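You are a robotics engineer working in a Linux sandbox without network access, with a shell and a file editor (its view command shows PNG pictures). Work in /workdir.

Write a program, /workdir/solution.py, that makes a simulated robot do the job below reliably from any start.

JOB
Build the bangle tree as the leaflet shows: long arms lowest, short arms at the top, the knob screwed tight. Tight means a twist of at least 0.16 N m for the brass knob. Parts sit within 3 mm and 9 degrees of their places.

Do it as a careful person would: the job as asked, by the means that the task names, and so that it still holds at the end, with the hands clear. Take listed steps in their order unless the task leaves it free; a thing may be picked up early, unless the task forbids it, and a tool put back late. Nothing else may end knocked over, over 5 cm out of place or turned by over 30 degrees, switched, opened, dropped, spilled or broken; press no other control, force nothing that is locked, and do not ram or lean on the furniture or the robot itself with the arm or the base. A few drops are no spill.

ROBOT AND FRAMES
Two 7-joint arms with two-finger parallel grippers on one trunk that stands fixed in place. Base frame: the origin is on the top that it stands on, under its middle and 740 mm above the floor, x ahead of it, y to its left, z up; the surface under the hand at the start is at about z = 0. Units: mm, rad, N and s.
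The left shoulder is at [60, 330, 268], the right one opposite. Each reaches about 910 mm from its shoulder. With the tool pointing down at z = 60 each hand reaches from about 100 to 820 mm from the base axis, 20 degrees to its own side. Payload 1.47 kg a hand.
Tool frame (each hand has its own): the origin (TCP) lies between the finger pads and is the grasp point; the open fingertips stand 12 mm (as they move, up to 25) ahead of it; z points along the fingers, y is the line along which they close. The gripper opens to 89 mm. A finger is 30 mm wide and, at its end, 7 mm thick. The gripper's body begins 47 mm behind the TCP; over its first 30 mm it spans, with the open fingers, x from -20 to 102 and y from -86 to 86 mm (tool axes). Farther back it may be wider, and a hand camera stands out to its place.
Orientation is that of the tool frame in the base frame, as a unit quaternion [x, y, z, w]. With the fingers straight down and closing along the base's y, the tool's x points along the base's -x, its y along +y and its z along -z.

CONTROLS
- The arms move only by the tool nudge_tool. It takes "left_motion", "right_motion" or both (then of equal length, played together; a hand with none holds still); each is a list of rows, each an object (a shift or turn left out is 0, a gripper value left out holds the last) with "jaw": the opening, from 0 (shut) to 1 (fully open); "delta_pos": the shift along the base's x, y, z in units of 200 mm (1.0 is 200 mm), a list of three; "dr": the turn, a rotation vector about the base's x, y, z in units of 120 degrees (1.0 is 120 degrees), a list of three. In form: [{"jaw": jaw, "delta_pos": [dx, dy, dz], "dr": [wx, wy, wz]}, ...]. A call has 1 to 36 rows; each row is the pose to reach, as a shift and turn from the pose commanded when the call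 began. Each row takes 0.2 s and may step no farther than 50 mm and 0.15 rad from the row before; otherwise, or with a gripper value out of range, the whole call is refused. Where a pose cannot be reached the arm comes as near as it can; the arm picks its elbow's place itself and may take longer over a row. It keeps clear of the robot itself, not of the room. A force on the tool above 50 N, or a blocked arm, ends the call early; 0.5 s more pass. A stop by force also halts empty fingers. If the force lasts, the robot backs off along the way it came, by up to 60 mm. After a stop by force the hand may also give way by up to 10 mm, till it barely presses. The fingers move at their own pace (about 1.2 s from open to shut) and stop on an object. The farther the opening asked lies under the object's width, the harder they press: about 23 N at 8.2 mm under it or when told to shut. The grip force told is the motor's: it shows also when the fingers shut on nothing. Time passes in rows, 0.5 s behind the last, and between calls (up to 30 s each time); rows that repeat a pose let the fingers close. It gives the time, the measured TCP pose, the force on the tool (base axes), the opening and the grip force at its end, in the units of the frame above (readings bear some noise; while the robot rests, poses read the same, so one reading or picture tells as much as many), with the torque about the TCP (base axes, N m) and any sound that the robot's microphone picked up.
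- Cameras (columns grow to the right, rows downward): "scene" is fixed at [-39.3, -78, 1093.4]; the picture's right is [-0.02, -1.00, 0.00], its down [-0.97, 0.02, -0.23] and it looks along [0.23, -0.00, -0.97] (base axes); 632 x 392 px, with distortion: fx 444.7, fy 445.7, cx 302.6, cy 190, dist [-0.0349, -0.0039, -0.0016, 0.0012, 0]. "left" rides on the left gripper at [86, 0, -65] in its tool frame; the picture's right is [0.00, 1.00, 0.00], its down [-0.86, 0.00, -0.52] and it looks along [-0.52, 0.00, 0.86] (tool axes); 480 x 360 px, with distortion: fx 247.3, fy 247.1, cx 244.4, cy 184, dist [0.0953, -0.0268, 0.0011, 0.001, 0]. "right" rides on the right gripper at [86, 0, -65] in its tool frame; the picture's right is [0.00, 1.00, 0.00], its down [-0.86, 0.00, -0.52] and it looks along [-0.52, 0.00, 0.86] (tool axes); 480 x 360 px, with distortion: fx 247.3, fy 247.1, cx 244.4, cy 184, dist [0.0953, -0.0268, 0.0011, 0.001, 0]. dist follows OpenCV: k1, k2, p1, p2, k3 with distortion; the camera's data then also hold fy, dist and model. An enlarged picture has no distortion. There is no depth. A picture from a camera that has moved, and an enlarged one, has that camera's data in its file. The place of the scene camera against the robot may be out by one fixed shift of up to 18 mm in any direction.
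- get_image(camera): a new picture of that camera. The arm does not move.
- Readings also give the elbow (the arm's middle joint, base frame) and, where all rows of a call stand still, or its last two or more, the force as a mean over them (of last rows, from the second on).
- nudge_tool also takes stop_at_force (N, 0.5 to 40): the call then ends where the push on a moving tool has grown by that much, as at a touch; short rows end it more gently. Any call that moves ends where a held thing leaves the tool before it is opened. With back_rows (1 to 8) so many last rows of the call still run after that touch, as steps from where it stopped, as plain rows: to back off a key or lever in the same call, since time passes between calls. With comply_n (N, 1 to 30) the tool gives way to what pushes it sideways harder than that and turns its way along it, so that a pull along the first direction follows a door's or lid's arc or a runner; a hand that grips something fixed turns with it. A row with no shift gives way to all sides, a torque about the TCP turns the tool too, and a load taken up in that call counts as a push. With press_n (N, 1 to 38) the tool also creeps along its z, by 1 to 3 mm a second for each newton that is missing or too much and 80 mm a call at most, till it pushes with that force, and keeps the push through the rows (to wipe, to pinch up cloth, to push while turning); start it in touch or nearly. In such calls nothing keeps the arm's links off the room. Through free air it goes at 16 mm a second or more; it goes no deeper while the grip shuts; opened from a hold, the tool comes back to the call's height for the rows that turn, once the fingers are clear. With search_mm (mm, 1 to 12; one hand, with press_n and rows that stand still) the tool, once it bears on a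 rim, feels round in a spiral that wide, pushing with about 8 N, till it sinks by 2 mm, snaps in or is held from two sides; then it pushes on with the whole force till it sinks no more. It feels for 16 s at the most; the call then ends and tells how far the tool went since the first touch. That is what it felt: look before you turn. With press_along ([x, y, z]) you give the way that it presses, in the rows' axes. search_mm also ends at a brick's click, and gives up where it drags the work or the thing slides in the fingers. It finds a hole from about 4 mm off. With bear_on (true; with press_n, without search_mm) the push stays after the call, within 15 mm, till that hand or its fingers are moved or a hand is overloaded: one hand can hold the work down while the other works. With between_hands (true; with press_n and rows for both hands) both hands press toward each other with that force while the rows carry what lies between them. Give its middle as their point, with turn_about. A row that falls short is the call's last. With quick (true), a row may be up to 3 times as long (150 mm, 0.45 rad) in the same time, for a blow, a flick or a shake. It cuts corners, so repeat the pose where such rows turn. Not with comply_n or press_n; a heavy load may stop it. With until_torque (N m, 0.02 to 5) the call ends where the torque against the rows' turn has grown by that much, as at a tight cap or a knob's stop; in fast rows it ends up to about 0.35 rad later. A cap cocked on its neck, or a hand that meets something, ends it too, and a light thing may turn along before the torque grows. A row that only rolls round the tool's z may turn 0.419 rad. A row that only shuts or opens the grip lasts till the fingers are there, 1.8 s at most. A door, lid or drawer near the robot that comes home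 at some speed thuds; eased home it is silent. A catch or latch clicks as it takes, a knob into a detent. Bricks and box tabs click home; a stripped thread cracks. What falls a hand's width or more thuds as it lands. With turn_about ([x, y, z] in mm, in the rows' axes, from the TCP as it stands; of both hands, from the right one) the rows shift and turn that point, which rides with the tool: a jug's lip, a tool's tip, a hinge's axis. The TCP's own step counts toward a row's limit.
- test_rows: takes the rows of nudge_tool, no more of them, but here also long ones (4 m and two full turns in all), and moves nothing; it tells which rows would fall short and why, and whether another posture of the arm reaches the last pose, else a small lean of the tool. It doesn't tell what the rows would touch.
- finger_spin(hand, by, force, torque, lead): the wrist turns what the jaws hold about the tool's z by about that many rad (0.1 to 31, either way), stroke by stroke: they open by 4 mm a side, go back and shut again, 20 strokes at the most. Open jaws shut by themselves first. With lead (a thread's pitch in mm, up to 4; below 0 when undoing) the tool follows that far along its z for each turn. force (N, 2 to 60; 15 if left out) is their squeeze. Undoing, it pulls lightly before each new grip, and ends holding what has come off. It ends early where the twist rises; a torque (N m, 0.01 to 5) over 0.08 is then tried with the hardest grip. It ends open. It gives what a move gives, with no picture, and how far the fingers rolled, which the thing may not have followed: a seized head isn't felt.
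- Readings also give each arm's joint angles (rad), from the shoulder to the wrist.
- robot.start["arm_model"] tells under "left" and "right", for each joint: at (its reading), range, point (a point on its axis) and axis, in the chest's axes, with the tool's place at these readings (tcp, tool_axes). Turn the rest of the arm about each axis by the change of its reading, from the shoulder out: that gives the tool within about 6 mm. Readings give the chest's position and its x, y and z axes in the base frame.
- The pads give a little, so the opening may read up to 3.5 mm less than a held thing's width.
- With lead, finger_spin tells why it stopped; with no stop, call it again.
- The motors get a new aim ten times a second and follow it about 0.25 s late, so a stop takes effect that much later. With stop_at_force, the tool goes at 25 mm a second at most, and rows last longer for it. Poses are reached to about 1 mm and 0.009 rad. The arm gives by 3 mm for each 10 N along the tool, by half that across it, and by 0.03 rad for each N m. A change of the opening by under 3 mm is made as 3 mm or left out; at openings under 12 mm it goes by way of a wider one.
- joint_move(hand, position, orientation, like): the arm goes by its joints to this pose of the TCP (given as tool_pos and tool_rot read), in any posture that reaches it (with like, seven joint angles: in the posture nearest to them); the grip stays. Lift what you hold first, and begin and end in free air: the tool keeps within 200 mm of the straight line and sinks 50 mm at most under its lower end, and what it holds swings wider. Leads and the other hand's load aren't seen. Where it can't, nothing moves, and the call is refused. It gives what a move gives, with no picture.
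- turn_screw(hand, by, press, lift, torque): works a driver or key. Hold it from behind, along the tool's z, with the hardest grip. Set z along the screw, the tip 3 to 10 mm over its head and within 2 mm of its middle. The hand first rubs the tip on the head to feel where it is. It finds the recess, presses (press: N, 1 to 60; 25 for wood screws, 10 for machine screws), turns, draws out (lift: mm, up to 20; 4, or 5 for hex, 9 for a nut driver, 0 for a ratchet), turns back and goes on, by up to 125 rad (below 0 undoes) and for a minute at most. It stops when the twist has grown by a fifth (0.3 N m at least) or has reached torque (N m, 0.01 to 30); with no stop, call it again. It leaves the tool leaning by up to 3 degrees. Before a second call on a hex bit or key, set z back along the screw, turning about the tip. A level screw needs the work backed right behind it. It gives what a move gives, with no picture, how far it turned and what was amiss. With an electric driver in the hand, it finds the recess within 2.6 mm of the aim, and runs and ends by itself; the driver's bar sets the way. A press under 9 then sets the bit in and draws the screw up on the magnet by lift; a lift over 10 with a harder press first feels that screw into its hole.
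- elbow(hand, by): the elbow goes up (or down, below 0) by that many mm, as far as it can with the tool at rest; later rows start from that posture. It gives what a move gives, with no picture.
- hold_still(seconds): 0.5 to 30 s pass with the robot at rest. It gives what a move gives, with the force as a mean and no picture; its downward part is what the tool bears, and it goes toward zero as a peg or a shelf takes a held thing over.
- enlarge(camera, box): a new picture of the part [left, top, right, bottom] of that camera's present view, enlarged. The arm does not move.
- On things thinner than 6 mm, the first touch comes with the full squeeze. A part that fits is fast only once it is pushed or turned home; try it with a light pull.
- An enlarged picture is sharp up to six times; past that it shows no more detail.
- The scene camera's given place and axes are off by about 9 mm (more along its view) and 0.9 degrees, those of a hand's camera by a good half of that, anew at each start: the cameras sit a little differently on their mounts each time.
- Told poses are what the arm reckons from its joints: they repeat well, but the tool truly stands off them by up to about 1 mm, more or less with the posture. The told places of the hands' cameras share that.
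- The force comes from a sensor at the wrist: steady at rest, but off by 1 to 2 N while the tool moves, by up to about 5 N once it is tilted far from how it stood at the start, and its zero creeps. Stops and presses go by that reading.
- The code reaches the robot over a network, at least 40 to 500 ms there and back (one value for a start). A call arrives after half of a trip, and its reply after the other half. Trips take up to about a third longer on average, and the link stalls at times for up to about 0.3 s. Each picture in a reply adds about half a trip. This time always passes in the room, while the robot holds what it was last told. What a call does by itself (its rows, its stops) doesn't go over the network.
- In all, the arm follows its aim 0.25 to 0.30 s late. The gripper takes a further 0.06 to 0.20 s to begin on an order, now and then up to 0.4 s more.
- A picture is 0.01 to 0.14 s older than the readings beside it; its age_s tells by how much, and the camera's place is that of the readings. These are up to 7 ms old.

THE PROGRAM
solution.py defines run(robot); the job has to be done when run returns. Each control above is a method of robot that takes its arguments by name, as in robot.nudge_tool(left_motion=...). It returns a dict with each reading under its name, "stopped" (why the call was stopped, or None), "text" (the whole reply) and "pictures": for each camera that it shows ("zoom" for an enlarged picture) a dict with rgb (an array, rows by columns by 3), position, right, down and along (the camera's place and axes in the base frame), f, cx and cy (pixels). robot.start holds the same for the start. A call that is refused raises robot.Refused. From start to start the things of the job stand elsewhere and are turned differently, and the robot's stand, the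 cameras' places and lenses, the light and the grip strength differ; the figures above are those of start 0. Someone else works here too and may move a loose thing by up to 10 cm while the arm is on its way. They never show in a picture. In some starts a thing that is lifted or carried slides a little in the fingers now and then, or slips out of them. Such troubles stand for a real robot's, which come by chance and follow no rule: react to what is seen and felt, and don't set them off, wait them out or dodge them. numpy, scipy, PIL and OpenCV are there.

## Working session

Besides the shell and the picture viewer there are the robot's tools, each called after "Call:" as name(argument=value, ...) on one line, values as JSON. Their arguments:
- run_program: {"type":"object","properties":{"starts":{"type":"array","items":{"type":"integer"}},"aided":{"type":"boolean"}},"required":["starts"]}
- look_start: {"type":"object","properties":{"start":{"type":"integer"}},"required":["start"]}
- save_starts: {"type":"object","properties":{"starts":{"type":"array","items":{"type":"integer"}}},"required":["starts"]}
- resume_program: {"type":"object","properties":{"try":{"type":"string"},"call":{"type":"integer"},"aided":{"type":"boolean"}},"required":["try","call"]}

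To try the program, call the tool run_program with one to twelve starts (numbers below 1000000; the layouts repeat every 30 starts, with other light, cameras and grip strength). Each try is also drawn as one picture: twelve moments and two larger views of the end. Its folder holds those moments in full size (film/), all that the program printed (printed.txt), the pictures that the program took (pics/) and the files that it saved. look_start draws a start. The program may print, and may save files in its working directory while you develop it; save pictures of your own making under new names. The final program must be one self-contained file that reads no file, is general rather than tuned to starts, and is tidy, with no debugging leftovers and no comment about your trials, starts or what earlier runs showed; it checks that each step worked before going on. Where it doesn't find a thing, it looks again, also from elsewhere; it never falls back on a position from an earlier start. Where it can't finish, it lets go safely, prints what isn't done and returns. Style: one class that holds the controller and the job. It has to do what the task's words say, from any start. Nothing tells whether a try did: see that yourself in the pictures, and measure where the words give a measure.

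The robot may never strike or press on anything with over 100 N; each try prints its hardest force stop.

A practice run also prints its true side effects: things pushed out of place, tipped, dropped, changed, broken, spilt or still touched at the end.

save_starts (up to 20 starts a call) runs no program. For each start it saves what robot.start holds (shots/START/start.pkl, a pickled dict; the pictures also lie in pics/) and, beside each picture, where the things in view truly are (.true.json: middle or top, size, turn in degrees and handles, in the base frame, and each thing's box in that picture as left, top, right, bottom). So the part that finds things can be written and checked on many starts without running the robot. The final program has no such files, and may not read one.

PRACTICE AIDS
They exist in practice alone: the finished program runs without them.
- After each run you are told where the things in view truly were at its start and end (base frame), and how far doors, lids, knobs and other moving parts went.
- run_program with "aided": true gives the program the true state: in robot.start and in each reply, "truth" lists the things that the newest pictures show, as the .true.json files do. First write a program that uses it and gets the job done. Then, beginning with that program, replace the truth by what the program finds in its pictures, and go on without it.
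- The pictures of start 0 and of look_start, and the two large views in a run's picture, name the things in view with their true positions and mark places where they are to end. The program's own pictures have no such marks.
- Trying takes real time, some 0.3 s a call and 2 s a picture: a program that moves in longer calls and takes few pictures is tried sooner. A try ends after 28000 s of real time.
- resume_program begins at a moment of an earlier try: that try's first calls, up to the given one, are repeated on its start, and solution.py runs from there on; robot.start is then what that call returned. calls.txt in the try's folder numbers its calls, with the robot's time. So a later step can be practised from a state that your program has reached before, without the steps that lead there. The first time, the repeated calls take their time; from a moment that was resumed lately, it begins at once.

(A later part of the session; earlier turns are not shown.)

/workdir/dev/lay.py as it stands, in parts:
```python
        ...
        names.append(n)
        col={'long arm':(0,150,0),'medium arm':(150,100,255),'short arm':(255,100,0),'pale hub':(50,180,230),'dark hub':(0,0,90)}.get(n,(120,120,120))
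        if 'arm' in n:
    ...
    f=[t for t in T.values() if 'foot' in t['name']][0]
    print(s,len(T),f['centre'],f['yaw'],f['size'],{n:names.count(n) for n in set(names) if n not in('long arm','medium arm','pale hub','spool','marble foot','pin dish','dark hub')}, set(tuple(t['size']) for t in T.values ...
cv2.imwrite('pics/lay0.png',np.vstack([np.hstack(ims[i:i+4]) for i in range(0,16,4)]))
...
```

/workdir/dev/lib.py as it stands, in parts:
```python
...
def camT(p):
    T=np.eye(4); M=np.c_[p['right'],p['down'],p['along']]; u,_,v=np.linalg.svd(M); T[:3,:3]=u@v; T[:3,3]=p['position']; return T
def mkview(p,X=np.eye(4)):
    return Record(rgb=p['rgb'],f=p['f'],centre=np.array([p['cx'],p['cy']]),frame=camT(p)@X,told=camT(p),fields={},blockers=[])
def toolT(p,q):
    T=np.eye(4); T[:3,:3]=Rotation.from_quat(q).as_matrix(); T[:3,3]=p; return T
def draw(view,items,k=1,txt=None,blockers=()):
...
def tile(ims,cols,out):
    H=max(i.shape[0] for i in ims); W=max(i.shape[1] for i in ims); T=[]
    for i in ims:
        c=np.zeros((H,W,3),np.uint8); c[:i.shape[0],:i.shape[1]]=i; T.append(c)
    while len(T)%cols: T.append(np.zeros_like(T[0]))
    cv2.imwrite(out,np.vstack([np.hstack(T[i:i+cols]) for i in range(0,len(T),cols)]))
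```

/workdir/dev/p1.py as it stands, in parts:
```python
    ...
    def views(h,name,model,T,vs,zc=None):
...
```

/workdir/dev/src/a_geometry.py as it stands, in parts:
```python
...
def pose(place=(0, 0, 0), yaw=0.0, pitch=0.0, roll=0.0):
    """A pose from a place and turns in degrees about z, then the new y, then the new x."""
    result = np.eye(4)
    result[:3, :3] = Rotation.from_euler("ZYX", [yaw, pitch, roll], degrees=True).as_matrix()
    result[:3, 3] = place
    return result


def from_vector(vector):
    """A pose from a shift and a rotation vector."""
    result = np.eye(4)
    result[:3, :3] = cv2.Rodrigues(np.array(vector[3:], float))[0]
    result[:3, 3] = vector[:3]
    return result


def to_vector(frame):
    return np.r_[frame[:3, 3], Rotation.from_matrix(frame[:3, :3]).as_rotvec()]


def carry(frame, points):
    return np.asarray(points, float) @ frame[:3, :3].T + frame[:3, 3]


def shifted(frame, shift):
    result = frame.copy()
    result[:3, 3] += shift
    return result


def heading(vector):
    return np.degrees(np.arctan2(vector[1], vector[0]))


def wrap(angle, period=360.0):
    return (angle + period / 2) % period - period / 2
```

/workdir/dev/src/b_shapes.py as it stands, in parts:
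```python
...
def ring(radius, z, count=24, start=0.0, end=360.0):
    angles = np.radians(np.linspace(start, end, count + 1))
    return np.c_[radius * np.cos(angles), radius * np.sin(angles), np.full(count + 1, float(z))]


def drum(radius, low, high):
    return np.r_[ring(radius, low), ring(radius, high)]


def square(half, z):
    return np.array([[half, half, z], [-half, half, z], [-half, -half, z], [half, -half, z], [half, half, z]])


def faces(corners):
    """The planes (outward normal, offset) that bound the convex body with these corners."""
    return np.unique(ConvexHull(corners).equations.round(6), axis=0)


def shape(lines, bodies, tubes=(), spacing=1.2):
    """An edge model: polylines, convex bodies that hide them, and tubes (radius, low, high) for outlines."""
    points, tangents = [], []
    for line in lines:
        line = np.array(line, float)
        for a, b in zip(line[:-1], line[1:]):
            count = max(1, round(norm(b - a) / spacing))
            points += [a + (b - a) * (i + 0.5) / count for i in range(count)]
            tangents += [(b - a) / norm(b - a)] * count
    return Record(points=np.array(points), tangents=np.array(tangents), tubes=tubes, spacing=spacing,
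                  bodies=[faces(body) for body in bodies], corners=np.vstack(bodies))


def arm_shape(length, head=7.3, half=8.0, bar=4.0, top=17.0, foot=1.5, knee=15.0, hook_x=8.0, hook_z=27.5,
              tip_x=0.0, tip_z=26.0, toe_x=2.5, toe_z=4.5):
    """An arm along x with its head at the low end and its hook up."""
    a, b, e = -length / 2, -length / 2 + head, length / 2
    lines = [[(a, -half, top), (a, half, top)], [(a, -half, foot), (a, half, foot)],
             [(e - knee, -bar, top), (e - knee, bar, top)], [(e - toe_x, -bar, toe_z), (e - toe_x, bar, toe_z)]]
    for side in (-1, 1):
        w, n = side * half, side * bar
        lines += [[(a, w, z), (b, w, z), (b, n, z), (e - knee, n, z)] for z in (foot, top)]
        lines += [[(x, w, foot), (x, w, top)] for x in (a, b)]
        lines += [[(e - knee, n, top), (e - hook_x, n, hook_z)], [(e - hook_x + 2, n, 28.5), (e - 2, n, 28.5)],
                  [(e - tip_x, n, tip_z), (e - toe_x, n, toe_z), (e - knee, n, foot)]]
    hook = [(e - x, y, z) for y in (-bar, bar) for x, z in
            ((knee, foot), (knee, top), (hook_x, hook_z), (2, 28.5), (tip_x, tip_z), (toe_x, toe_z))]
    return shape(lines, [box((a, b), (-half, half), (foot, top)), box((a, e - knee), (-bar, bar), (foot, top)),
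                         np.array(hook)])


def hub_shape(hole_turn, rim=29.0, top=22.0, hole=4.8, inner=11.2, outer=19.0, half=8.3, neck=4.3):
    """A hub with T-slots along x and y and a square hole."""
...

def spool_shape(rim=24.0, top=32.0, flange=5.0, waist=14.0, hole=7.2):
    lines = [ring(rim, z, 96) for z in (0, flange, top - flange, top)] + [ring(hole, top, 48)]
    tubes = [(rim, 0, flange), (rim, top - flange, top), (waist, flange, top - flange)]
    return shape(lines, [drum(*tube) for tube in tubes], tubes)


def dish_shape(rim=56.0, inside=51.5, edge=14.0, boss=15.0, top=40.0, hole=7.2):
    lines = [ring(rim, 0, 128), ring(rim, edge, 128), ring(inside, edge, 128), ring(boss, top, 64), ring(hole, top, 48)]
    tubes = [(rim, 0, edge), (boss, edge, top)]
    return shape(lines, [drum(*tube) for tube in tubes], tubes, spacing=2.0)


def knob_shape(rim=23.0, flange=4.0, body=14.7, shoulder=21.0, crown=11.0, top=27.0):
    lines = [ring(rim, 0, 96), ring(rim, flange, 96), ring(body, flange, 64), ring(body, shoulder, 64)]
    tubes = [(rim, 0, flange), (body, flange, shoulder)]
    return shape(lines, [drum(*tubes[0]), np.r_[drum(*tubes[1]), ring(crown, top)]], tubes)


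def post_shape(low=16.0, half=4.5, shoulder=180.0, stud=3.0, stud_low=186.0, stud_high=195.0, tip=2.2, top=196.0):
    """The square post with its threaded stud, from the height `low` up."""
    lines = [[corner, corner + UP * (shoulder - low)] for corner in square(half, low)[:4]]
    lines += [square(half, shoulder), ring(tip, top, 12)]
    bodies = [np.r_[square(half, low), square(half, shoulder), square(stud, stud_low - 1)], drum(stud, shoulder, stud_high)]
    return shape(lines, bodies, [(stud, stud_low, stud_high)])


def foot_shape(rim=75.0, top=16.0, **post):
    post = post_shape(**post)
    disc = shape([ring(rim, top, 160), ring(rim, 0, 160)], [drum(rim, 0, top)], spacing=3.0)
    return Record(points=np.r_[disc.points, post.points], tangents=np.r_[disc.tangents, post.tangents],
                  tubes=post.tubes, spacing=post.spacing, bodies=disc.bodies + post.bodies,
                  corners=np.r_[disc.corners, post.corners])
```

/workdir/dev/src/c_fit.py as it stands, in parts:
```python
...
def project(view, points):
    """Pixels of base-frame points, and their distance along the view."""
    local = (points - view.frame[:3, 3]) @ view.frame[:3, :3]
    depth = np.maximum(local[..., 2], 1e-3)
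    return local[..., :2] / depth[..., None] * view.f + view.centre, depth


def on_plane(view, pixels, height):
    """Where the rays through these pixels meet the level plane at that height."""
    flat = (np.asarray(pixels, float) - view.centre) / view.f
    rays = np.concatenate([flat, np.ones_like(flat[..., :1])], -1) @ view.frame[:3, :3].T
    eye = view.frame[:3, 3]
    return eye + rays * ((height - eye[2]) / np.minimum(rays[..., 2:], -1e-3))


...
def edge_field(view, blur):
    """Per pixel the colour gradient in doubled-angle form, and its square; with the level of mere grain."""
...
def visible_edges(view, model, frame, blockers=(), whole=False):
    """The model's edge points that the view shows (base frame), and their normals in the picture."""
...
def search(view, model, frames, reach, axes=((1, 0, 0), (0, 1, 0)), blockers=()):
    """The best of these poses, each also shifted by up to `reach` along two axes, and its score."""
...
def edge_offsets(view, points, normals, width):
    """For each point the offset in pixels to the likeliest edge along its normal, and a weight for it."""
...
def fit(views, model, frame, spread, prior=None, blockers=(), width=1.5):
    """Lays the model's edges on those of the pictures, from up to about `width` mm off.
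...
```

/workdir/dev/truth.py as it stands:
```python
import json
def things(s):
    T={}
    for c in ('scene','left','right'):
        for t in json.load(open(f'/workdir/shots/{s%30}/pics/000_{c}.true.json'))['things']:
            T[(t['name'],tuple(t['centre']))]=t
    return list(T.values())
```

View /workdir/pics/a.png

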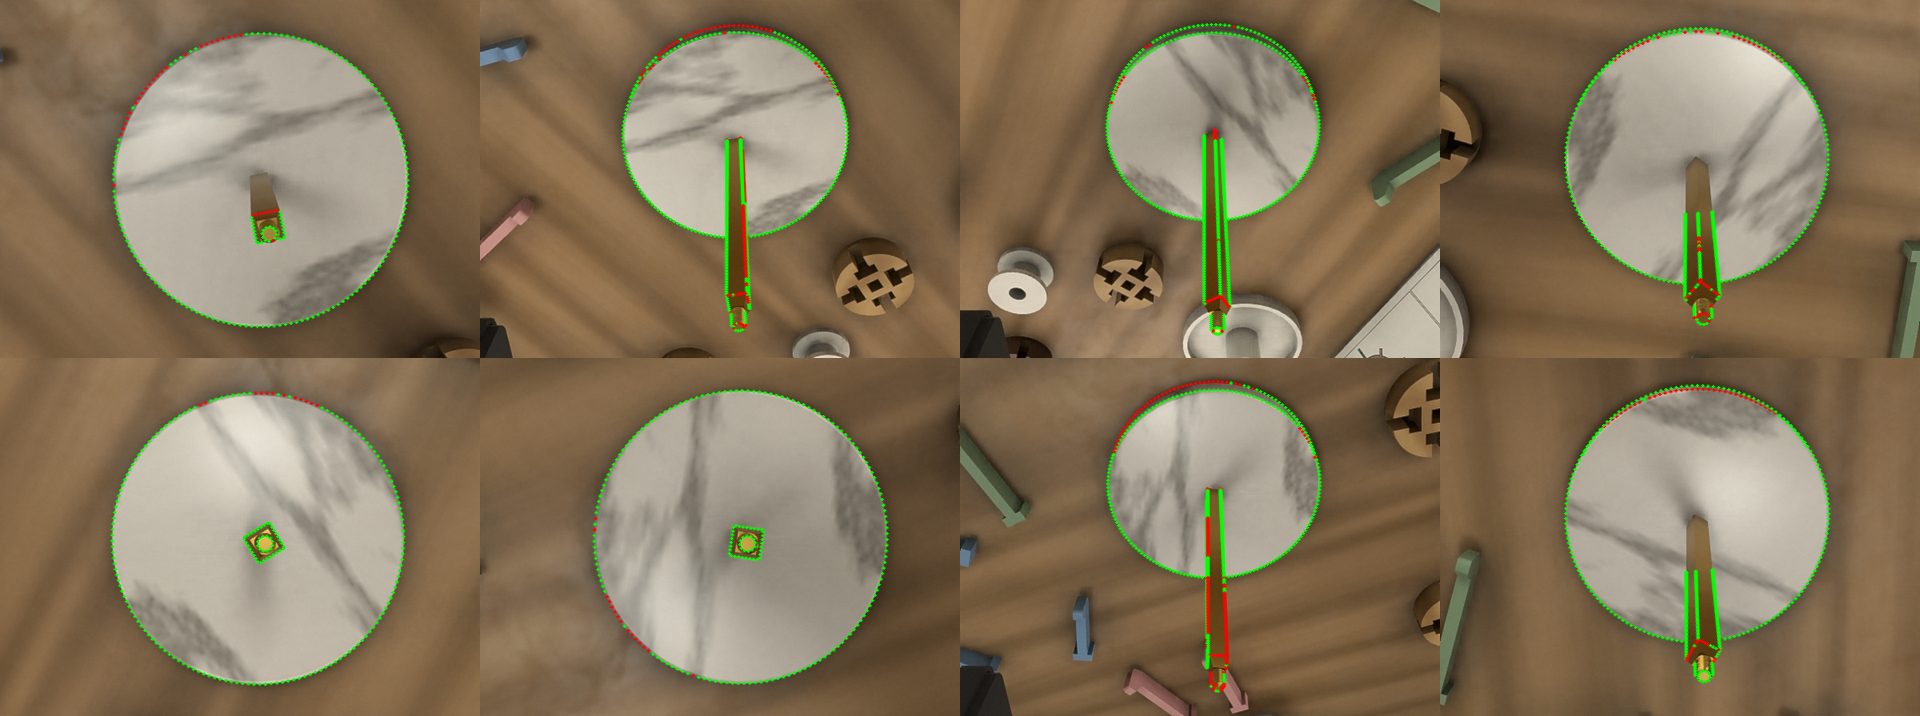

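```bash
cd /workdir && python3 - <<'EOF'
import sys; sys.path.insert(0,'dev')
from lib import *
CAMERA = np.array([[0, -0.8562, -0.5166, 86.3], [1, 0, 0, 0], [0, -0.5166, 0.8562, -65.2], [0, 0, 0, 1.0]])
for s in (0,9):
  for h,q,o in pickle.load(open(f'runs/010_start{s}/views.pkl','rb'))[:4]:
    print(to_vector(inv(CAMERA)@inv(toolT(o[h+'_tool_pos'],o[h+'_tool_rot']))@camT(q))*[1,1,1,57.3,57.3,57.3])
S=pickle.load(open('runs/006_start0/store.pkl','rb')); S2=pickle.load(open('runs/011_start0/store.pkl','rb'))
up=lambda im,k:cv2.resize(np.ascontiguousarray(im[:,:,::-1]),None,fx=k,fy=k,interpolation=cv2.INTER_CUBIC)
tile([up(S['post0'][1]['rgb'][240:358,0:160],3),up(S['post1'][1]['rgb'][130:250,200:360],3),S['post2'][1]['rgb'][:,:,::-1],up(S['foot2'][1]['rgb'][0:120,160:320],3),
 S2['dish_right_1'][1]['rgb'][:,:,::-1],S2['knob_right_1'][1]['rgb'][:,:,::-1],S2['long_left_1'][1]['rgb'][:,:,::-1],S2['short_left_2'][1]['rgb'][:,:,::-1]],4,'pics/a.png')
EOF
```

```text
[-0.68  0.07 -0.36  0.02 -0.02  0.02]
[-1.    0.03 -0.21 -0.03  0.01 -0.01]
[-0.71 -0.48 -0.73  0.05  0.08  0.04]
[-0.66  0.05 -0.65 -0.   -0.01  0.07]
[ 0.95 -0.26 -0.91  0.11  0.02 -0.17]
[ 0.74  0.57 -0.72 -0.03  0.11  0.02]
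[ 0.47  0.44 -0.83 -0.03  0.02 -0.12]
[ 0.62  1.15 -0.63 -0.05  0.08 -0.04]
```

View /workdir/pics/a.png

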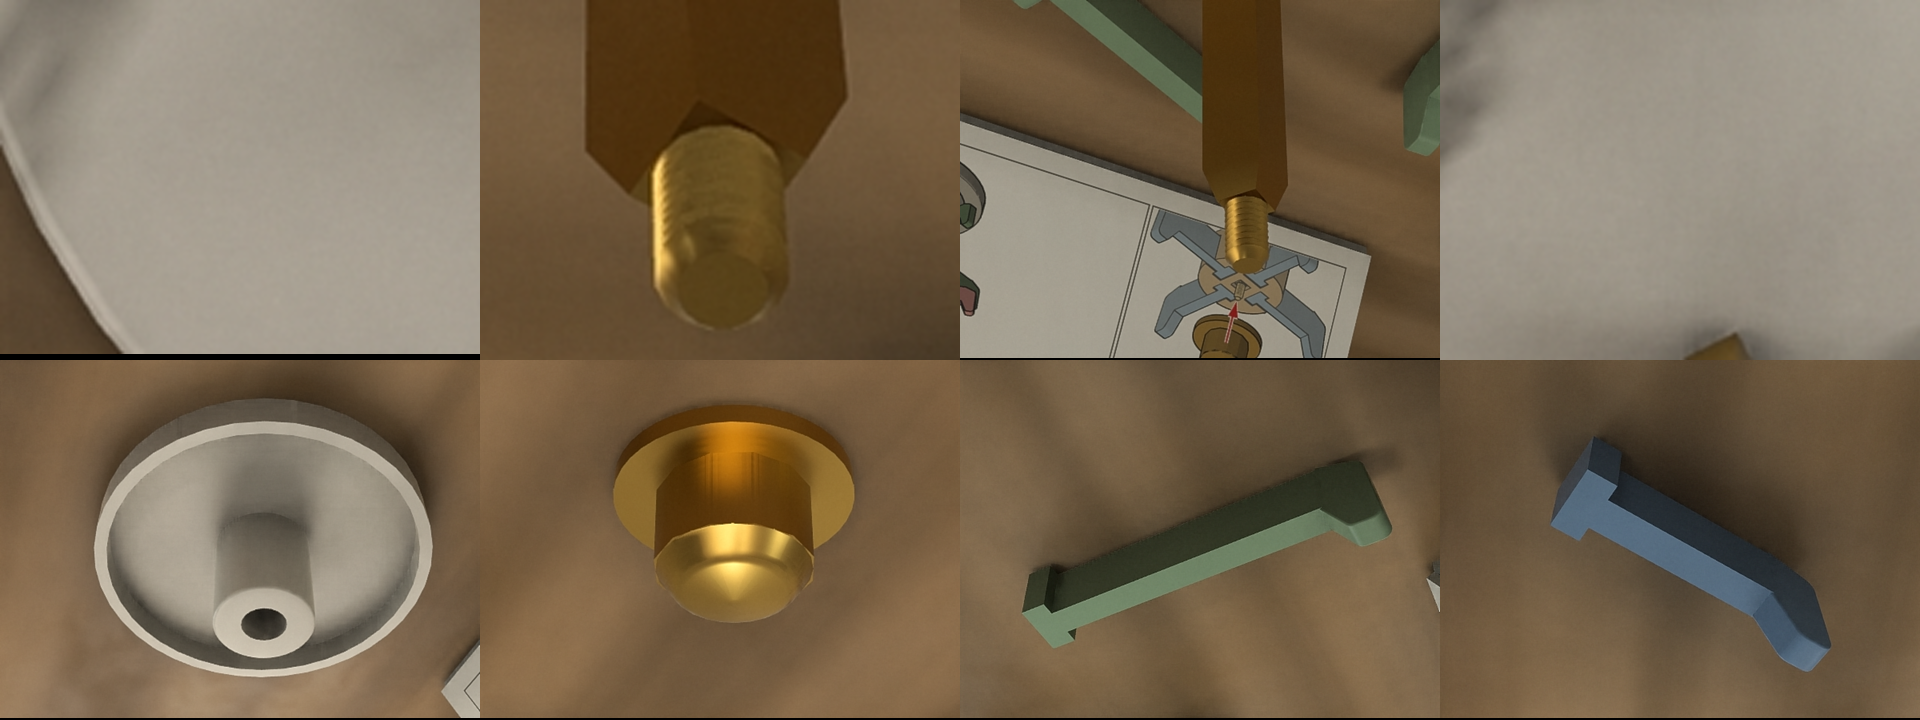

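```bash
cd /workdir && python3 - <<'EOF'
p='/workdir/dev/src/b_shapes.py'
s=open(p).read()
s=s.replace('''def foot_shape(rim=75.0, top=16.0, **post):
    post = post_shape(**post)
    disc = shape([ring(rim, top, 160), ring(rim, 0, 160)], [drum(rim, 0, top)], spacing=3.0)''','''def foot_shape(rim=74.9, top=15.2, low=0.8, **post):
    post = post_shape(**post)
    disc = shape([ring(rim, top, 160), ring(rim, low, 160)], [drum(rim, low, top)], spacing=3.0)''')
s=s.replace("def dish_shape(rim=56.0, inside=51.5, edge=14.0, boss=15.0, top=40.0, hole=7.2):\n    lines = [ring(rim, 0, 128), ring(rim, edge, 128), ring(inside, edge, 128), ring(boss, top, 64), ring(hole, top, 48)]",
"def dish_shape(rim=56.0, inside=51.5, edge=13.5, boss=15.0, top=40.0, hole=7.2, low=0.0, brim=39.6):\n    lines = [ring(rim, low, 128), ring(rim, edge, 128), ring(inside, edge, 128), ring(boss, brim, 64), ring(hole, top, 48)]")
s=s.replace("tubes = [(rim, 0, edge), (boss, edge, top)]","tubes = [(rim, low, edge), (boss, edge, brim)]")
open(p,'w').write(s)
EOF
cat > dev/ba.py <<'EOF'
from lib import *
import inspect
which=int(sys.argv[1])
CAMERA = np.array([[0, -0.8562, -0.5166, 86.3], [1, 0, 0, 0], [0, -0.5166, 0.8562, -65.2], [0, 0, 0, 1.0]])
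u,_,v=np.linalg.svd(CAMERA[:3,:3]); CAMERA[:3,:3]=u@v
S=pickle.load(open('runs/011_start0/store.pkl','rb')); S0=pickle.load(open('runs/006_start0/store.pkl','rb'))
pics=[(n.split('_')[0],h,q,toolT(o[h+'_tool_pos'],o[h+'_tool_rot'])) for n,(h,q,o) in S.items()]
for n,(p,q,a,b) in S0.items(): pics.append((n[:-1].replace('post','foot'),'left' if n[:-1] in('long','med','short') else 'right',q,toolT(a,b)))
def defaults(f): return {k:v.default for k,v in inspect.signature(f).parameters.items() if v.default is not inspect._empty}
D={'arm':{**defaults(arm_shape),'long':103.,'med':84.,'short':65.},'hub':defaults(hub_shape),'spool':defaults(spool_shape),'dish':defaults(dish_shape),'knob':defaults(knob_shape),
   'foot':{**defaults(post_shape),**defaults(foot_shape)}}
free={'arm':'head half bar top foot knee hook_x hook_z tip_x toe_x toe_z long med short','hub':'top hole inner outer half neck','spool':'rim top flange hole','dish':'rim inside edge boss top hole low brim',
      'knob':'rim flange body shoulder','foot':'rim top low half shoulder stud tip'}
names=[(g,k) for g in free for k in free[g].split()]
G={'pale':('hub',pose((301,-228,0),79)),'dark':('hub',pose((248,-384,0),7)),'spool':('spool',pose((219,-268,0))),'dish':('dish',pose((429,-261,0))),'knob':('knob',pose((411,-435,0))),
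 'long':('arm',pose((391,71,0),3)),'long2':('arm',pose((469,154,0),4)),'med':('arm',pose((426,267,0),-115)),'short':('arm',pose((226,81,0),-29)),'foot':('foot',pose((302.5,-72.5,0),58))}
pics=[('long2' if n=='long' and i<len(S) else n,h,q,t) for i,(n,h,q,t) in enumerate(pics)]
def make(n,d):
    d=dict(d)
    if G[n][0]=='arm':
        L={k:d.pop(k) for k in('long','med','short')}; return arm_shape(L[n.rstrip('2')],**d)
    if G[n][0]=='hub': return hub_shape(45*(n=='dark'),**d)
    return globals()[G[n][0]+'_shape'](**d)
X={'right':from_vector(np.r_[-4.4,2,-6.8,np.radians([.3,-.6,.3])]),'left':from_vector(np.r_[.45,-2.6,-11.3,np.radians([.15,-.44,-.14])])}
Pz={n:G[n][1] for n in G}; E=[np.zeros(6) for _ in pics]
views=[mkview(q) for n,h,q,t in pics]
def setv(i):
    n,h,q,t=pics[i]; views[i].frame=(views[i].told if which==0 else t@CAMERA)@X[h]@from_vector(E[i]); return views[i]
for n in G:
    i=[i for i,p in enumerate(pics) if p[0]==n][0]; m=make(n,D[G[n][0]])
    T,sc=search(setv(i),m,[Pz[n]],4); Pz[n]=fit([views[i]],m,T,[5,5,.01,1e-4,1e-4,.05]).frame
gi={n:12+3*k for k,n in enumerate(G)}; d0=12+3*len(G); e0=d0+len(names); N=e0+6*len(pics)
for width in (2,1.5,1,1,.7,.7,.5,.5,.3,.3,.2,.2,.15,.15):
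    H=np.zeros((N,N)); g=np.zeros(N)
    M={n:make(n,D[G[n][0]]) for n in G}
    Md={n:{k:make(n,{**D[gr],k:D[gr][k]+1e-4}) for gr,k in names if gr==G[n][0]} for n in G}
    shares=[]
    for i,(n,h,q,t) in enumerate(pics):
        v=setv(i); P,Nn=visible_edges(v,M[n],Pz[n]); uv,z=project(v,P); px=z.mean()/v.f
        o,w=edge_offsets(v,P,Nn,max(width/px,.9)); shares.append(np.mean((w>.2)&(abs(o)<max(1,.2/px))))
        sight=np.c_[Nn,-((uv-v.centre)*Nn).sum(1)/v.f]*(v.f/z[:,None]); L=carry(inv(v.frame),P)
        Jc=-np.c_[sight,np.cross(L,sight)]; sw=sight@v.frame[:3,:3].T
        J=np.zeros((len(P),N)); a=0 if h=='right' else 6; J[:,a:a+6]=Jc; J[:,e0+6*i:e0+6*i+6]=Jc
        J[:,gi[n]:gi[n]+3]=np.c_[sw[:,:2],np.cross(P-Pz[n][:3,3],sw)[:,2]]
        for k,m2 in Md[n].items():
            P2,_=visible_edges(v,m2,Pz[n])
            if len(P2)==len(P) and np.abs(P2-P).max()<.01: J[:,d0+names.index((G[n][0],k))]=((P2-P)/1e-4*sw).sum(1)
        w=w*0.3/max(.3,.05/px)**2; H+=(J.T*w)@J; g+=J.T@(w*o)
        pr=1/np.array([.3,.3,.3,.0007,.0007,.0007])**2; sl=slice(e0+6*i,e0+6*i+6); H[sl,sl]+=np.diag(pr); g[sl]-=pr*E[i]
    H+=np.eye(N)*1.0
    for n in('spool','dish','knob'): H[gi[n]+2,gi[n]+2]+=1e9
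    s=np.linalg.solve(H,g)
    X['right']=X['right']@from_vector(s[:6]); X['left']=X['left']@from_vector(s[6:12])
    for n in G: Pz[n]=shifted(Pz[n]@pose(yaw=np.degrees(s[gi[n]+2])),[*s[gi[n]:gi[n]+2],0])
    for j,(gr,k) in enumerate(names): D[gr][k]+=s[d0+j]
    for i in range(len(pics)): E[i]=E[i]+s[e0+6*i:e0+6*i+6]
sd=np.sqrt(np.diag(inv(H)))
for gr in free: print(gr,{k:f'{D[gr][k]:.2f}±{sd[d0+names.index((gr,k))]:.2f}' for k in free[gr].split()})
for h in X: print(h,to_vector(X[h])*[1,1,1,57.3,57.3,57.3])
print({n:(Pz[n][:2,3].round(1).tolist(),round(heading(Pz[n][:,0]),1)) for n in G})
print('E rms',np.sqrt(np.mean(np.square(E),0))*[1,1,1,57.3,57.3,57.3],'share',np.mean(shares),np.min(shares))
tile([draw(views[i],[(M[pics[i][0]],Pz[pics[i][0]])]) for i in [1,8,9,10,12,13,15,18,29,30,33,37]],4,'pics/a.png')
EOF
python3 dev/ba.py 1; python3 dev/ba.py 0
```

```text
arm {'head': '7.27±0.01', 'half': '8.03±0.01', 'bar': '4.03±0.00', 'top': '17.87±0.03', 'foot': '1.84±0.04', 'knee': '15.18±0.36', 'hook_x': '8.63±0.60', 'hook_z': '27.92±0.85', 'tip_x': '-0.23±0.36', 'toe_x': '2.55±0.36', 'toe_z': '4.44±0.06', 'long': '102.67±0.37', 'med': '83.77±0.36', 'short': '64.79±0.36'}
hub {'top': '22.04±0.03', 'hole': '4.81±0.01', 'inner': '11.20±1.00', 'outer': '19.00±1.00', 'half': '8.33±0.01', 'neck': '4.36±0.01'}
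spool {'rim': '24.05±0.02', 'top': '31.85±0.04', 'flange': '4.43±0.02', 'hole': '7.05±0.01'}
dish {'rim': '56.13±0.06', 'inside': '51.91±0.05', 'edge': '12.41±0.26', 'boss': '15.83±0.02', 'top': '39.50±0.23', 'hole': '7.00±0.01', 'low': '-0.41±0.27', 'brim': '39.01±0.23'}
knob {'rim': '23.38±0.02', 'flange': '-0.02±0.02', 'body': '14.75±0.01', 'shoulder': '16.11±0.03'}
foot {'rim': '74.63±0.05', 'top': '16.01±0.17', 'low': '3.38±0.20', 'half': '4.45±0.00', 'shoulder': '181.92±0.06', 'stud': '2.98±0.01', 'tip': '2.07±0.01'}
right [-4.37  2.5  -7.19  0.43 -0.63  0.37]
left [ -0.09  -2.24 -11.07   0.22  -0.38  -0.26]
{'pale': ([300.8, -227.5], np.float64(78.9)), 'dark': ([248.3, -384.0], np.float64(6.9)), 'spool': ([219.6, -267.4], np.float64(0.0)), 'dish': ([428.7, -261.5], np.float64(0.0)), 'knob': ([417.2, -437.1], np.float64(0.0)), 'long': ([389.8, 70.7], np.float64(3.3)), 'long2': ([468.6, 154.1], np.float64(3.9)), 'med': ([425.7, 266.7], np.float64(-115.1)), 'short': ([225.9, 81.4], np.float64(-28.8)), 'foot': ([302.5, -72.2], np.float64(57.5))}
E rms [0.3  0.44 0.39 0.06 0.04 0.03] share 0.9031912236298621 0.432
arm {'head': '7.28±0.01', 'half': '8.04±0.01', 'bar': '4.04±0.00', 'top': '17.84±0.03', 'foot': '1.75±0.04', 'knee': '15.11±0.36', 'hook_x': '8.57±0.60', 'hook_z': '27.88±0.85', 'tip_x': '-0.34±0.36', 'toe_x': '2.45±0.36', 'toe_z': '4.32±0.06', 'long': '102.81±0.37', 'med': '83.80±0.36', 'short': '64.78±0.36'}
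hub {'top': '22.06±0.03', 'hole': '4.81±0.01', 'inner': '11.20±1.00', 'outer': '19.00±1.00', 'half': '8.32±0.01', 'neck': '4.35±0.01'}
spool {'rim': '24.07±0.02', 'top': '31.93±0.04', 'flange': '4.46±0.02', 'hole': '7.06±0.01'}
dish {'rim': '55.97±0.06', 'inside': '51.77±0.05', 'edge': '13.50±0.26', 'boss': '15.78±0.02', 'top': '40.49±0.23', 'hole': '6.98±0.01', 'low': '0.72±0.27', 'brim': '40.00±0.23'}
knob {'rim': '23.03±0.02', 'flange': '3.85±0.03', 'body': '14.55±0.01', 'shoulder': '19.76±0.03'}
foot {'rim': '74.73±0.05', 'top': '15.63±0.17', 'low': '3.03±0.20', 'half': '4.45±0.00', 'shoulder': '181.88±0.06', 'stud': '2.99±0.01', 'tip': '2.07±0.01'}
right [-4.43  2.64 -6.96  0.44 -0.61  0.33]
left [  0.26  -2.04 -11.61   0.26  -0.43  -0.2 ]
{'pale': ([300.6, -227.7], np.float64(79.0)), 'dark': ([248.0, -384.2], np.float64(7.0)), 'spool': ([218.8, -267.8], np.float64(0.0)), 'dish': ([428.5, -262.0], np.float64(-0.0)), 'knob': ([417.2, -438.5], np.float64(-0.0)), 'long': ([390.7, 71.1], np.float64(3.2)), 'long2': ([469.0, 153.7], np.float64(3.8)), 'med': ([425.8, 266.4], np.float64(-115.2)), 'short': ([226.3, 81.1], np.float64(-28.9)), 'foot': ([302.4, -72.6], np.float64(57.6))}
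E rms [0.19 0.23 0.31 0.03 0.03 0.02] share 0.9048830625954289 0.7138686131386861
```

View /workdir/pics/a.png

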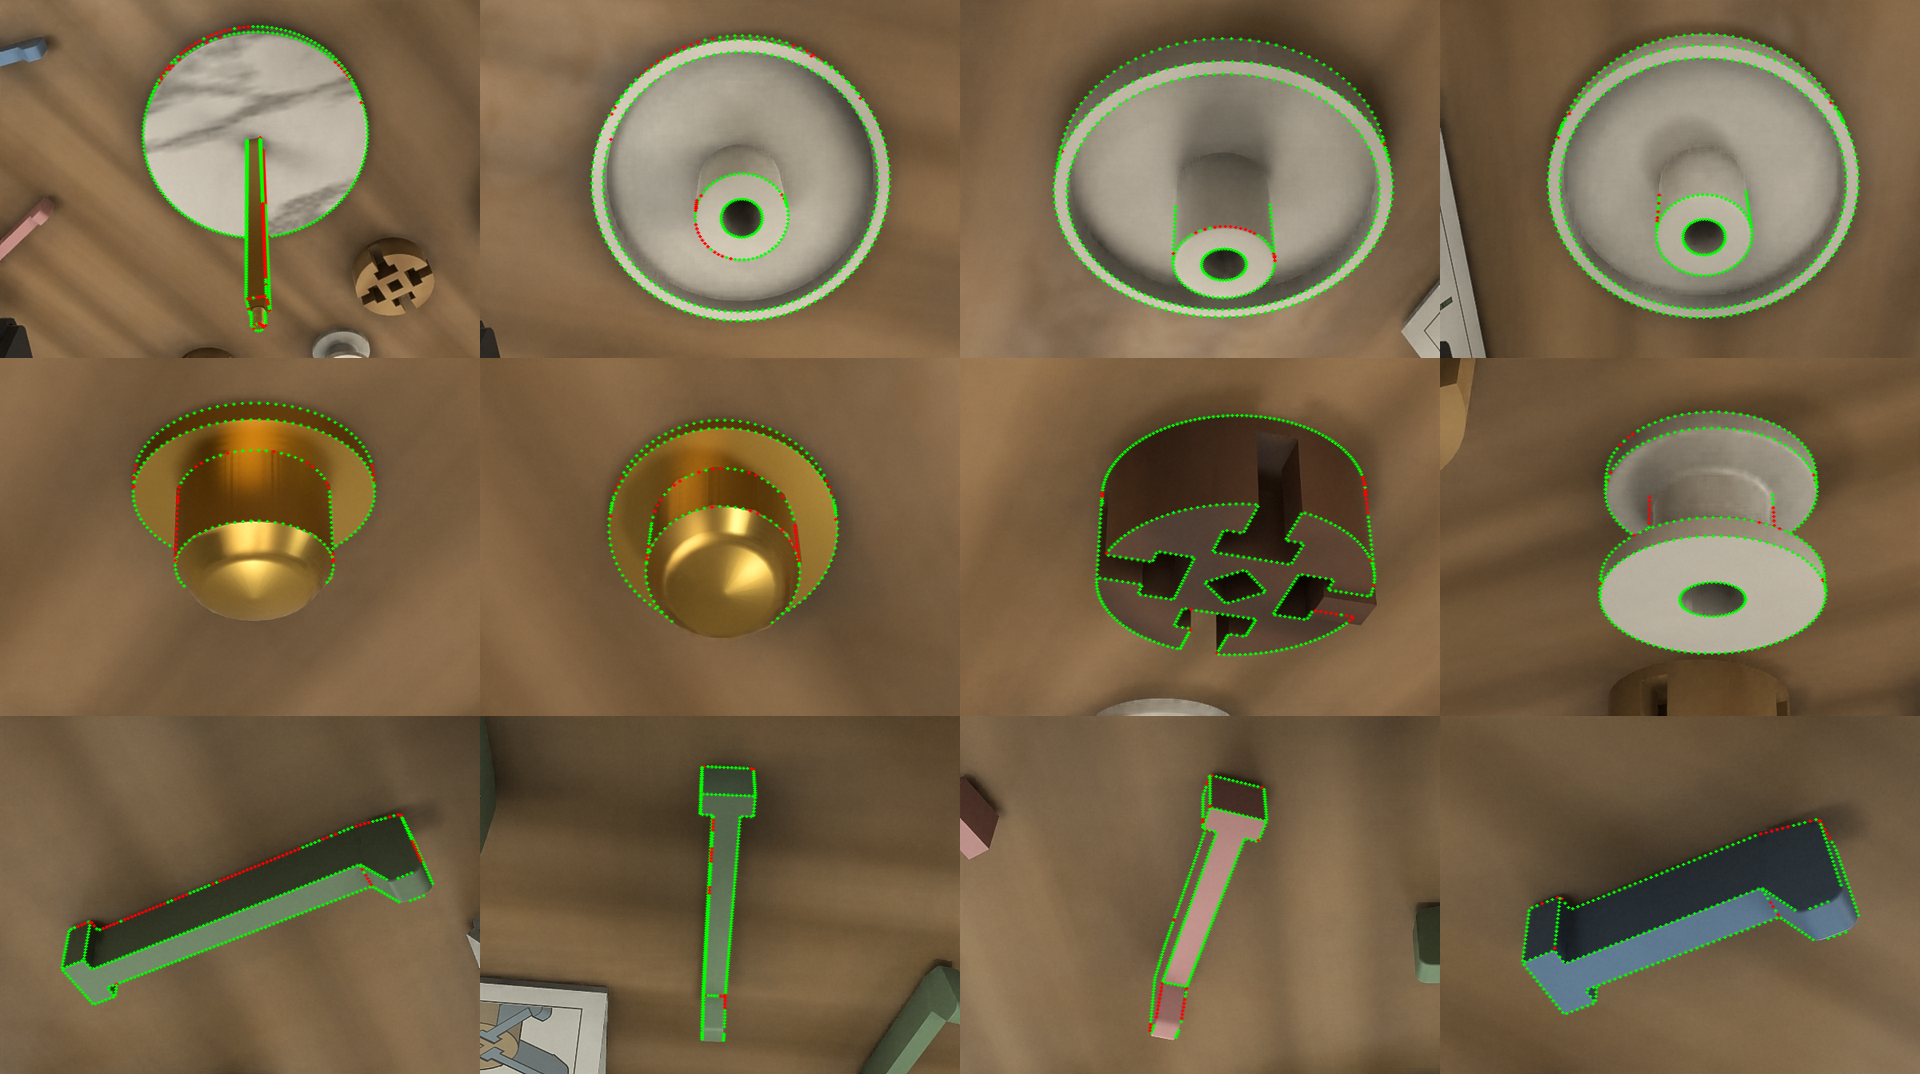

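```bash
cd /workdir && python3 - <<'EOF'
p='/workdir/dev/src/b_shapes.py'
s=open(p).read()
s=s.replace("head=7.3, half=8.0, bar=4.0, top=17.0, foot=1.5, knee=15.0, hook_x=8.0, hook_z=27.5,\n              tip_x=0.0, tip_z=26.0, toe_x=2.5, toe_z=4.5","head=7.25, half=8.0, bar=4.0, top=17.9, foot=1.8, knee=15.2, hook_x=8.7, hook_z=27.9,\n              tip_x=-0.1, tip_z=26.0, toe_x=2.65, toe_z=4.3")
s=s.replace("flange=5.0, waist=14.0, hole=7.2","flange=4.5, waist=13.5, hole=7.0")
s=s.replace("rim=56.0, inside=51.5, edge=13.5, boss=15.0, top=40.0, hole=7.2, low=0.0, brim=39.6","rim=56.0, inside=51.8, edge=13.0, boss=15.8, top=40.0, hole=7.0, low=0.2, brim=39.5")
s=s.replace("flange=4.0, body=14.7, shoulder=21.0","flange=3.9, body=14.6, shoulder=19.9")
s=s.replace("half=4.5, shoulder=180.0, stud=3.0, stud_low=186.0, stud_high=195.0, tip=2.2","half=4.45, shoulder=181.9, stud=3.0, stud_low=186.0, stud_high=194.5, tip=2.07")
s=s.replace("rim=74.9, top=15.2, low=0.8","rim=74.73, top=15.6, low=3.0")
s=s.replace("spacing=1.2)","spacing=1.25)")
open(p,'w').write(s)
p='/workdir/dev/ba.py'
s=open(p).read()
s=s.replace("'spool':'rim top flange hole'","'spool':'rim top flange hole waist'").replace("411,-435","417.2,-438.5").replace("toe_z long med short","toe_z")
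open(p,'w').write(s)
EOF
python3 dev/ba.py 0 | cut -c1-330
cat > dev/src/d_find.py <<'EOF'
# ------------------------------------------------------------------ finding things

KINDS = {
    "foot": Record(shape=foot_shape(), colour="white", rings=((74.7,), 15.6), turns=range(0, 90, 15), count=1),
    "dish": Record(shape=dish_shape(), colour="white", rings=((56.0,), 13.0), turns=(0,), count=1),
    "spool": Record(shape=spool_shape(), colour="white", rings=((24.0, 7.0), 32.0), turns=(0,), count=2),
    "pale hub": Record(shape=hub_shape(0), colour="wood", rings=((29.0,), 22.0), turns=range(0, 90, 9), count=2),
    "dark hub": Record(shape=hub_shape(45), colour="dark", rings=((29.0,), 22.0), turns=range(0, 90, 9), count=1),
    "knob": Record(shape=knob_shape(), colour="brass", rings=((23.0,), 3.9), turns=(0,), count=1),
    "long arm": Record(shape=arm_shape(103), colour="green", rings=None, length=103, count=4),
    "medium arm": Record(shape=arm_shape(84), colour="pink", rings=None, length=84, count=4),
    "short arm": Record(shape=arm_shape(65), colour="blue", rings=None, length=65, count=4),
}
ON_TABLE = (20, 20, 3, 0.01, 0.01, 0.3)


def tints(view):
    """Per pixel log(red / green), log(blue / green) and log(green), each less that of the table top."""
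    if "tints" not in view.fields:
        logs = np.log(cv2.GaussianBlur(view.rgb.astype(np.float32), (0, 0), 0.8) + 4)
        result = np.dstack([logs[..., 0] - logs[..., 1], logs[..., 2] - logs[..., 1], logs[..., 1]])
        pixels, wood = result[::3, ::3].reshape(-1, 3), np.array([0.22, -0.32, 0])
        for width in (0.12, 0.09, 0.06, 0.05, 0.04, 0.04):
            weights = np.exp(-0.5 * (norm(pixels[:, :2] - wood[:2], axis=1) / width) ** 2) + 1e-12
            wood = weights @ pixels / weights.sum()
        view.fields["tints"] = result - wood.astype(np.float32)
    return view.fields["tints"]


def colour_mask(view, colour):
    red, blue, light = np.moveaxis(tints(view), 2, 0)
    return {"green": (red < -0.22) & (blue < -0.2 - 1.1 * red) & (blue > -0.15),
            "blue": (red < -0.28) & (blue > 0.4),
            "pink": (red > -0.06) & (red < 0.22) & (blue > 0.17) & (light > -0.55),
            "white": (red < -0.08) & (red > -0.4) & (blue > 0.15) & (light > -0.3),
            "brass": (blue < -0.15) & (red > -0.2),
            "dark": (blue > 0.05) & (red > -0.15) & (light < -0.2),
            "wood": np.hypot(red, blue) < 0.13}[colour]


def outline(view, kind, frame):
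    """The pixels that a part covers."""
    mask = np.zeros(view.rgb.shape[:2], np.uint8)
    for corners in KINDS[kind].shape.pieces:
        pixels = project(view, carry(frame, corners))[0].clip(-2000, 2000)
        cv2.fillConvexPoly(mask, cv2.convexHull(np.round(pixels * 8).astype(np.int32)), 1, shift=3)
    return mask > 0


def ring_guesses(view, radii, height):
    """Places where circles of these radii show at that height."""
    scale, eye = 1.5, view.frame[:3, 3]
    rows, columns = view.rgb.shape[:2]
    span = on_plane(view, list(product((0, columns), (0, rows))), height)[:, :2].clip(eye[:2] - 550, eye[:2] + 550)
    xs, ys = (np.arange(low, high, scale) for low, high in zip(span.min(0), span.max(0)))
    grid = np.dstack([*np.meshgrid(xs, ys), np.full((len(ys), len(xs)), height)])
    pixels = project(view, grid)[0].astype(np.float32)
    flat = cv2.remap(view.rgb, pixels, None, cv2.INTER_LINEAR, borderMode=cv2.BORDER_REPLICATE)
    field, grain = edge_field(Record(rgb=flat, fields={}), 1.0)
    field = field[..., :2] / (field[..., 2:] + 4 * grain)
    half = int(radii[0] / scale) + 3
    x, y = np.meshgrid(*[np.arange(-half, half + 1) * scale] * 2)
    kernel = sum(np.exp(-0.5 * ((np.hypot(x, y) - radius) / 1.2) ** 2) / radius for radius in radii)
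    angle = 2 * np.arctan2(y, x)
    scores = sum(cv2.filter2D(field[..., i], -1, kernel * part / kernel.sum(), borderType=cv2.BORDER_CONSTANT)
                 for i, part in enumerate((np.cos(angle), np.sin(angle))))
    peaks = (scores == cv2.dilate(scores, np.ones((21, 21)))) & (scores > 0.25)
    return [pose((*place[:2], 0)) for place in grid[peaks][np.argsort(-scores[peaks])[:8]]]


def blob_guesses(view, colour, areas):
    """The middle and the long axis of each patch of that colour with an area (mm2) in that range."""
    count, labels = cv2.connectedComponents(colour_mask(view, colour).astype(np.uint8))
    guesses = []
    for label in np.flatnonzero(np.bincount(labels.ravel())[1:] > 25) + 1:
        points = on_plane(view, np.argwhere(labels == label)[:, ::-1], 12)
        if areas[0] < len(points) * (project(view, points.mean(0))[1] / view.f) ** 2 < areas[1]:
            middle, sides, angle = cv2.minAreaRect(points[:, :2].astype(np.float32))
            guesses.append(pose((*middle, 0), angle + 90 * (sides[1] > sides[0])))
    return guesses


def spot(view, kinds):
    """The parts of these kinds that a picture shows standing on the table."""
    found = []
    for kind in kinds:
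        about = KINDS[kind]
        if about.rings:
            guesses, turns, reach = ring_guesses(view, *about.rings), about.turns, 3
        else:
            guesses = blob_guesses(view, about.colour, (5 * about.length, 40 * about.length))
            turns, reach = [flip + turn for flip in (0, 180) for turn in range(-12, 13, 3)], 12
        for guess in guesses:
            inside = outline(view, kind, guess)
            if inside.sum() < 40 or colour_mask(view, about.colour)[inside].mean() < 0.15:
                continue
            frame, score = search(view, about.shape, [guess @ pose(yaw=turn) for turn in turns], reach)
            result = fit([view], about.shape, frame, ON_TABLE, width=2.5)
            inside = outline(view, kind, result.frame)
            whole = len(visible_edges(view, about.shape, result.frame, whole=True)[0])
            colour = colour_mask(view, about.colour)[inside].mean() if inside.any() else 0
            found.append(Record(kind=kind, frame=result.frame, score=score, share=result.count / max(whole, 1), colour=colour))
    return found


EOF
python3 - <<'EOF'
p='/workdir/dev/src/b_shapes.py'
s=open(p).read()
s=s.replace("bodies=[faces(body) for body in bodies], corners=np.vstack(bodies))","pieces=bodies, bodies=[faces(body) for body in bodies], corners=np.vstack(bodies))")
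s=s.replace("bodies=disc.bodies + post.bodies,","bodies=disc.bodies + post.bodies, pieces=disc.pieces + post.pieces,")
open(p,'w').write(s)
EOF
cat > dev/t4.py <<'EOF'
from lib import *
from truth import things
nm={'marble foot':'foot','pin dish':'dish'}
rows=[]; t0=time.time(); nv=0
for s in (0,4,7,9,12,19):
    TT=things(s)
    for i,(h,q,o) in enumerate(pickle.load(open(f'runs/010_start{s}/views.pkl','rb'))):
        if i in(4,5,6): continue
        v=mkview(q); nv+=1
        for c in spot(v,KINDS):
            ok=[t for t in TT if nm.get(t['name'],t['name'])==c.kind and norm(np.array(t['centre'][:2])-c.frame[:2,3])<22]
            e=wrap(heading(c.frame[:,0])-ok[0]['yaw'],360 if 'arm' in c.kind else 90) if ok and ('arm' in c.kind or 'hub' in c.kind) else 0
            rows.append((c.kind,bool(ok) and abs(e)<8,round(c.score,2),round(c.share,2),round(c.colour,2),s,i,c.frame[:2,3].round().tolist(),round(e)))
print((time.time()-t0)/nv); pickle.dump(rows,open('/tmp/rows.pkl','wb'))
import matplotlib; matplotlib.use('Agg'); import matplotlib.pyplot as plt
f,ax=plt.subplots(3,3,figsize=(15,11))
for a,k in zip(ax.ravel(),KINDS):
    for ok,m in((True,'o'),(False,'x')):
        R=[r for r in rows if r[0]==k and r[1]==ok]; a.scatter([r[2] for r in R],[r[3] for r in R],c=[r[4] for r in R],marker=m,vmin=0,vmax=1,cmap='jet')
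    a.set_title(k); a.set_xlim(0,1); a.set_ylim(0,1.05); a.grid()
plt.tight_layout(); plt.savefig('pics/a.png')
EOF
python3 dev/t4.py
```

```text
arm {'head': '7.28±0.01', 'half': '8.04±0.01', 'bar': '4.03±0.00', 'top': '17.85±0.03', 'foot': '1.77±0.04', 'knee': '15.37±0.04', 'hook_x': '8.78±0.55', 'hook_z': '27.95±0.84', 'tip_x': '-0.07±0.06', 'toe_x': '2.71±0.05', 'toe_z': '4.36±0.06'}
hub {'top': '22.01±0.03', 'hole': '4.81±0.01', 'inner': '11.09±0.01', 'outer': '18.92±0.01', 'half': '8.32±0.01', 'neck': '4.35±0.01'}
spool {'rim': '24.05±0.02', 'top': '31.91±0.04', 'flange': '4.45±0.02', 'hole': '7.05±0.01', 'waist': '13.17±0.05'}
dish {'rim': '55.93±0.06', 'inside': '51.73±0.05', 'edge': '13.52±0.26', 'boss': '15.77±0.02', 'top': '40.49±0.23', 'hole': '6.97±0.01', 'low': '0.75±0.27', 'brim': '40.00±0.23'}
knob {'rim': '23.01±0.02', 'flange': '3.85±0.03', 'body': '14.53±0.01', 'shoulder': '19.75±0.03'}
foot {'rim': '74.67±0.05', 'top': '15.76±0.16', 'low': '3.17±0.20', 'half': '4.45±0.00', 'shoulder': '181.94±0.06', 'stud': '2.98±0.01', 'tip': '2.07±0.01'}
right [-4.43  2.66 -6.76  0.44 -0.61  0.32]
left [  0.26  -2.02 -11.41   0.26  -0.43  -0.2 ]
{'pale': ([300.6, -227.7], np.float64(79.0)), 'dark': ([248.0, -384.2], np.float64(7.0)), 'spool': ([218.8, -267.8], np.float64(0.0)), 'dish': ([428.5, -262.0], np.float64(-0.0)), 'knob': ([417.2, -438.5], np.float64(0.0)), 'long': ([390.8, 71.1], np.float64(3.2)), 'long2': ([469.2, 153.7], np.float64(3.8)), 'med': ([425.8, 266.
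E rms [0.19 0.23 0.3  0.03 0.03 0.02] share 0.9052098649306315 0.7080838323353293
1.800760723295666Traceback (most recent call last):
  File "/workdir/dev/t4.py", line 15, in <module>
    import matplotlib; matplotlib.use('Agg'); import matplotlib.pyplot as plt
    ^^^^^^^^^^^^^^^^^
ModuleNotFoundError: No module named 'matplotlib'
```

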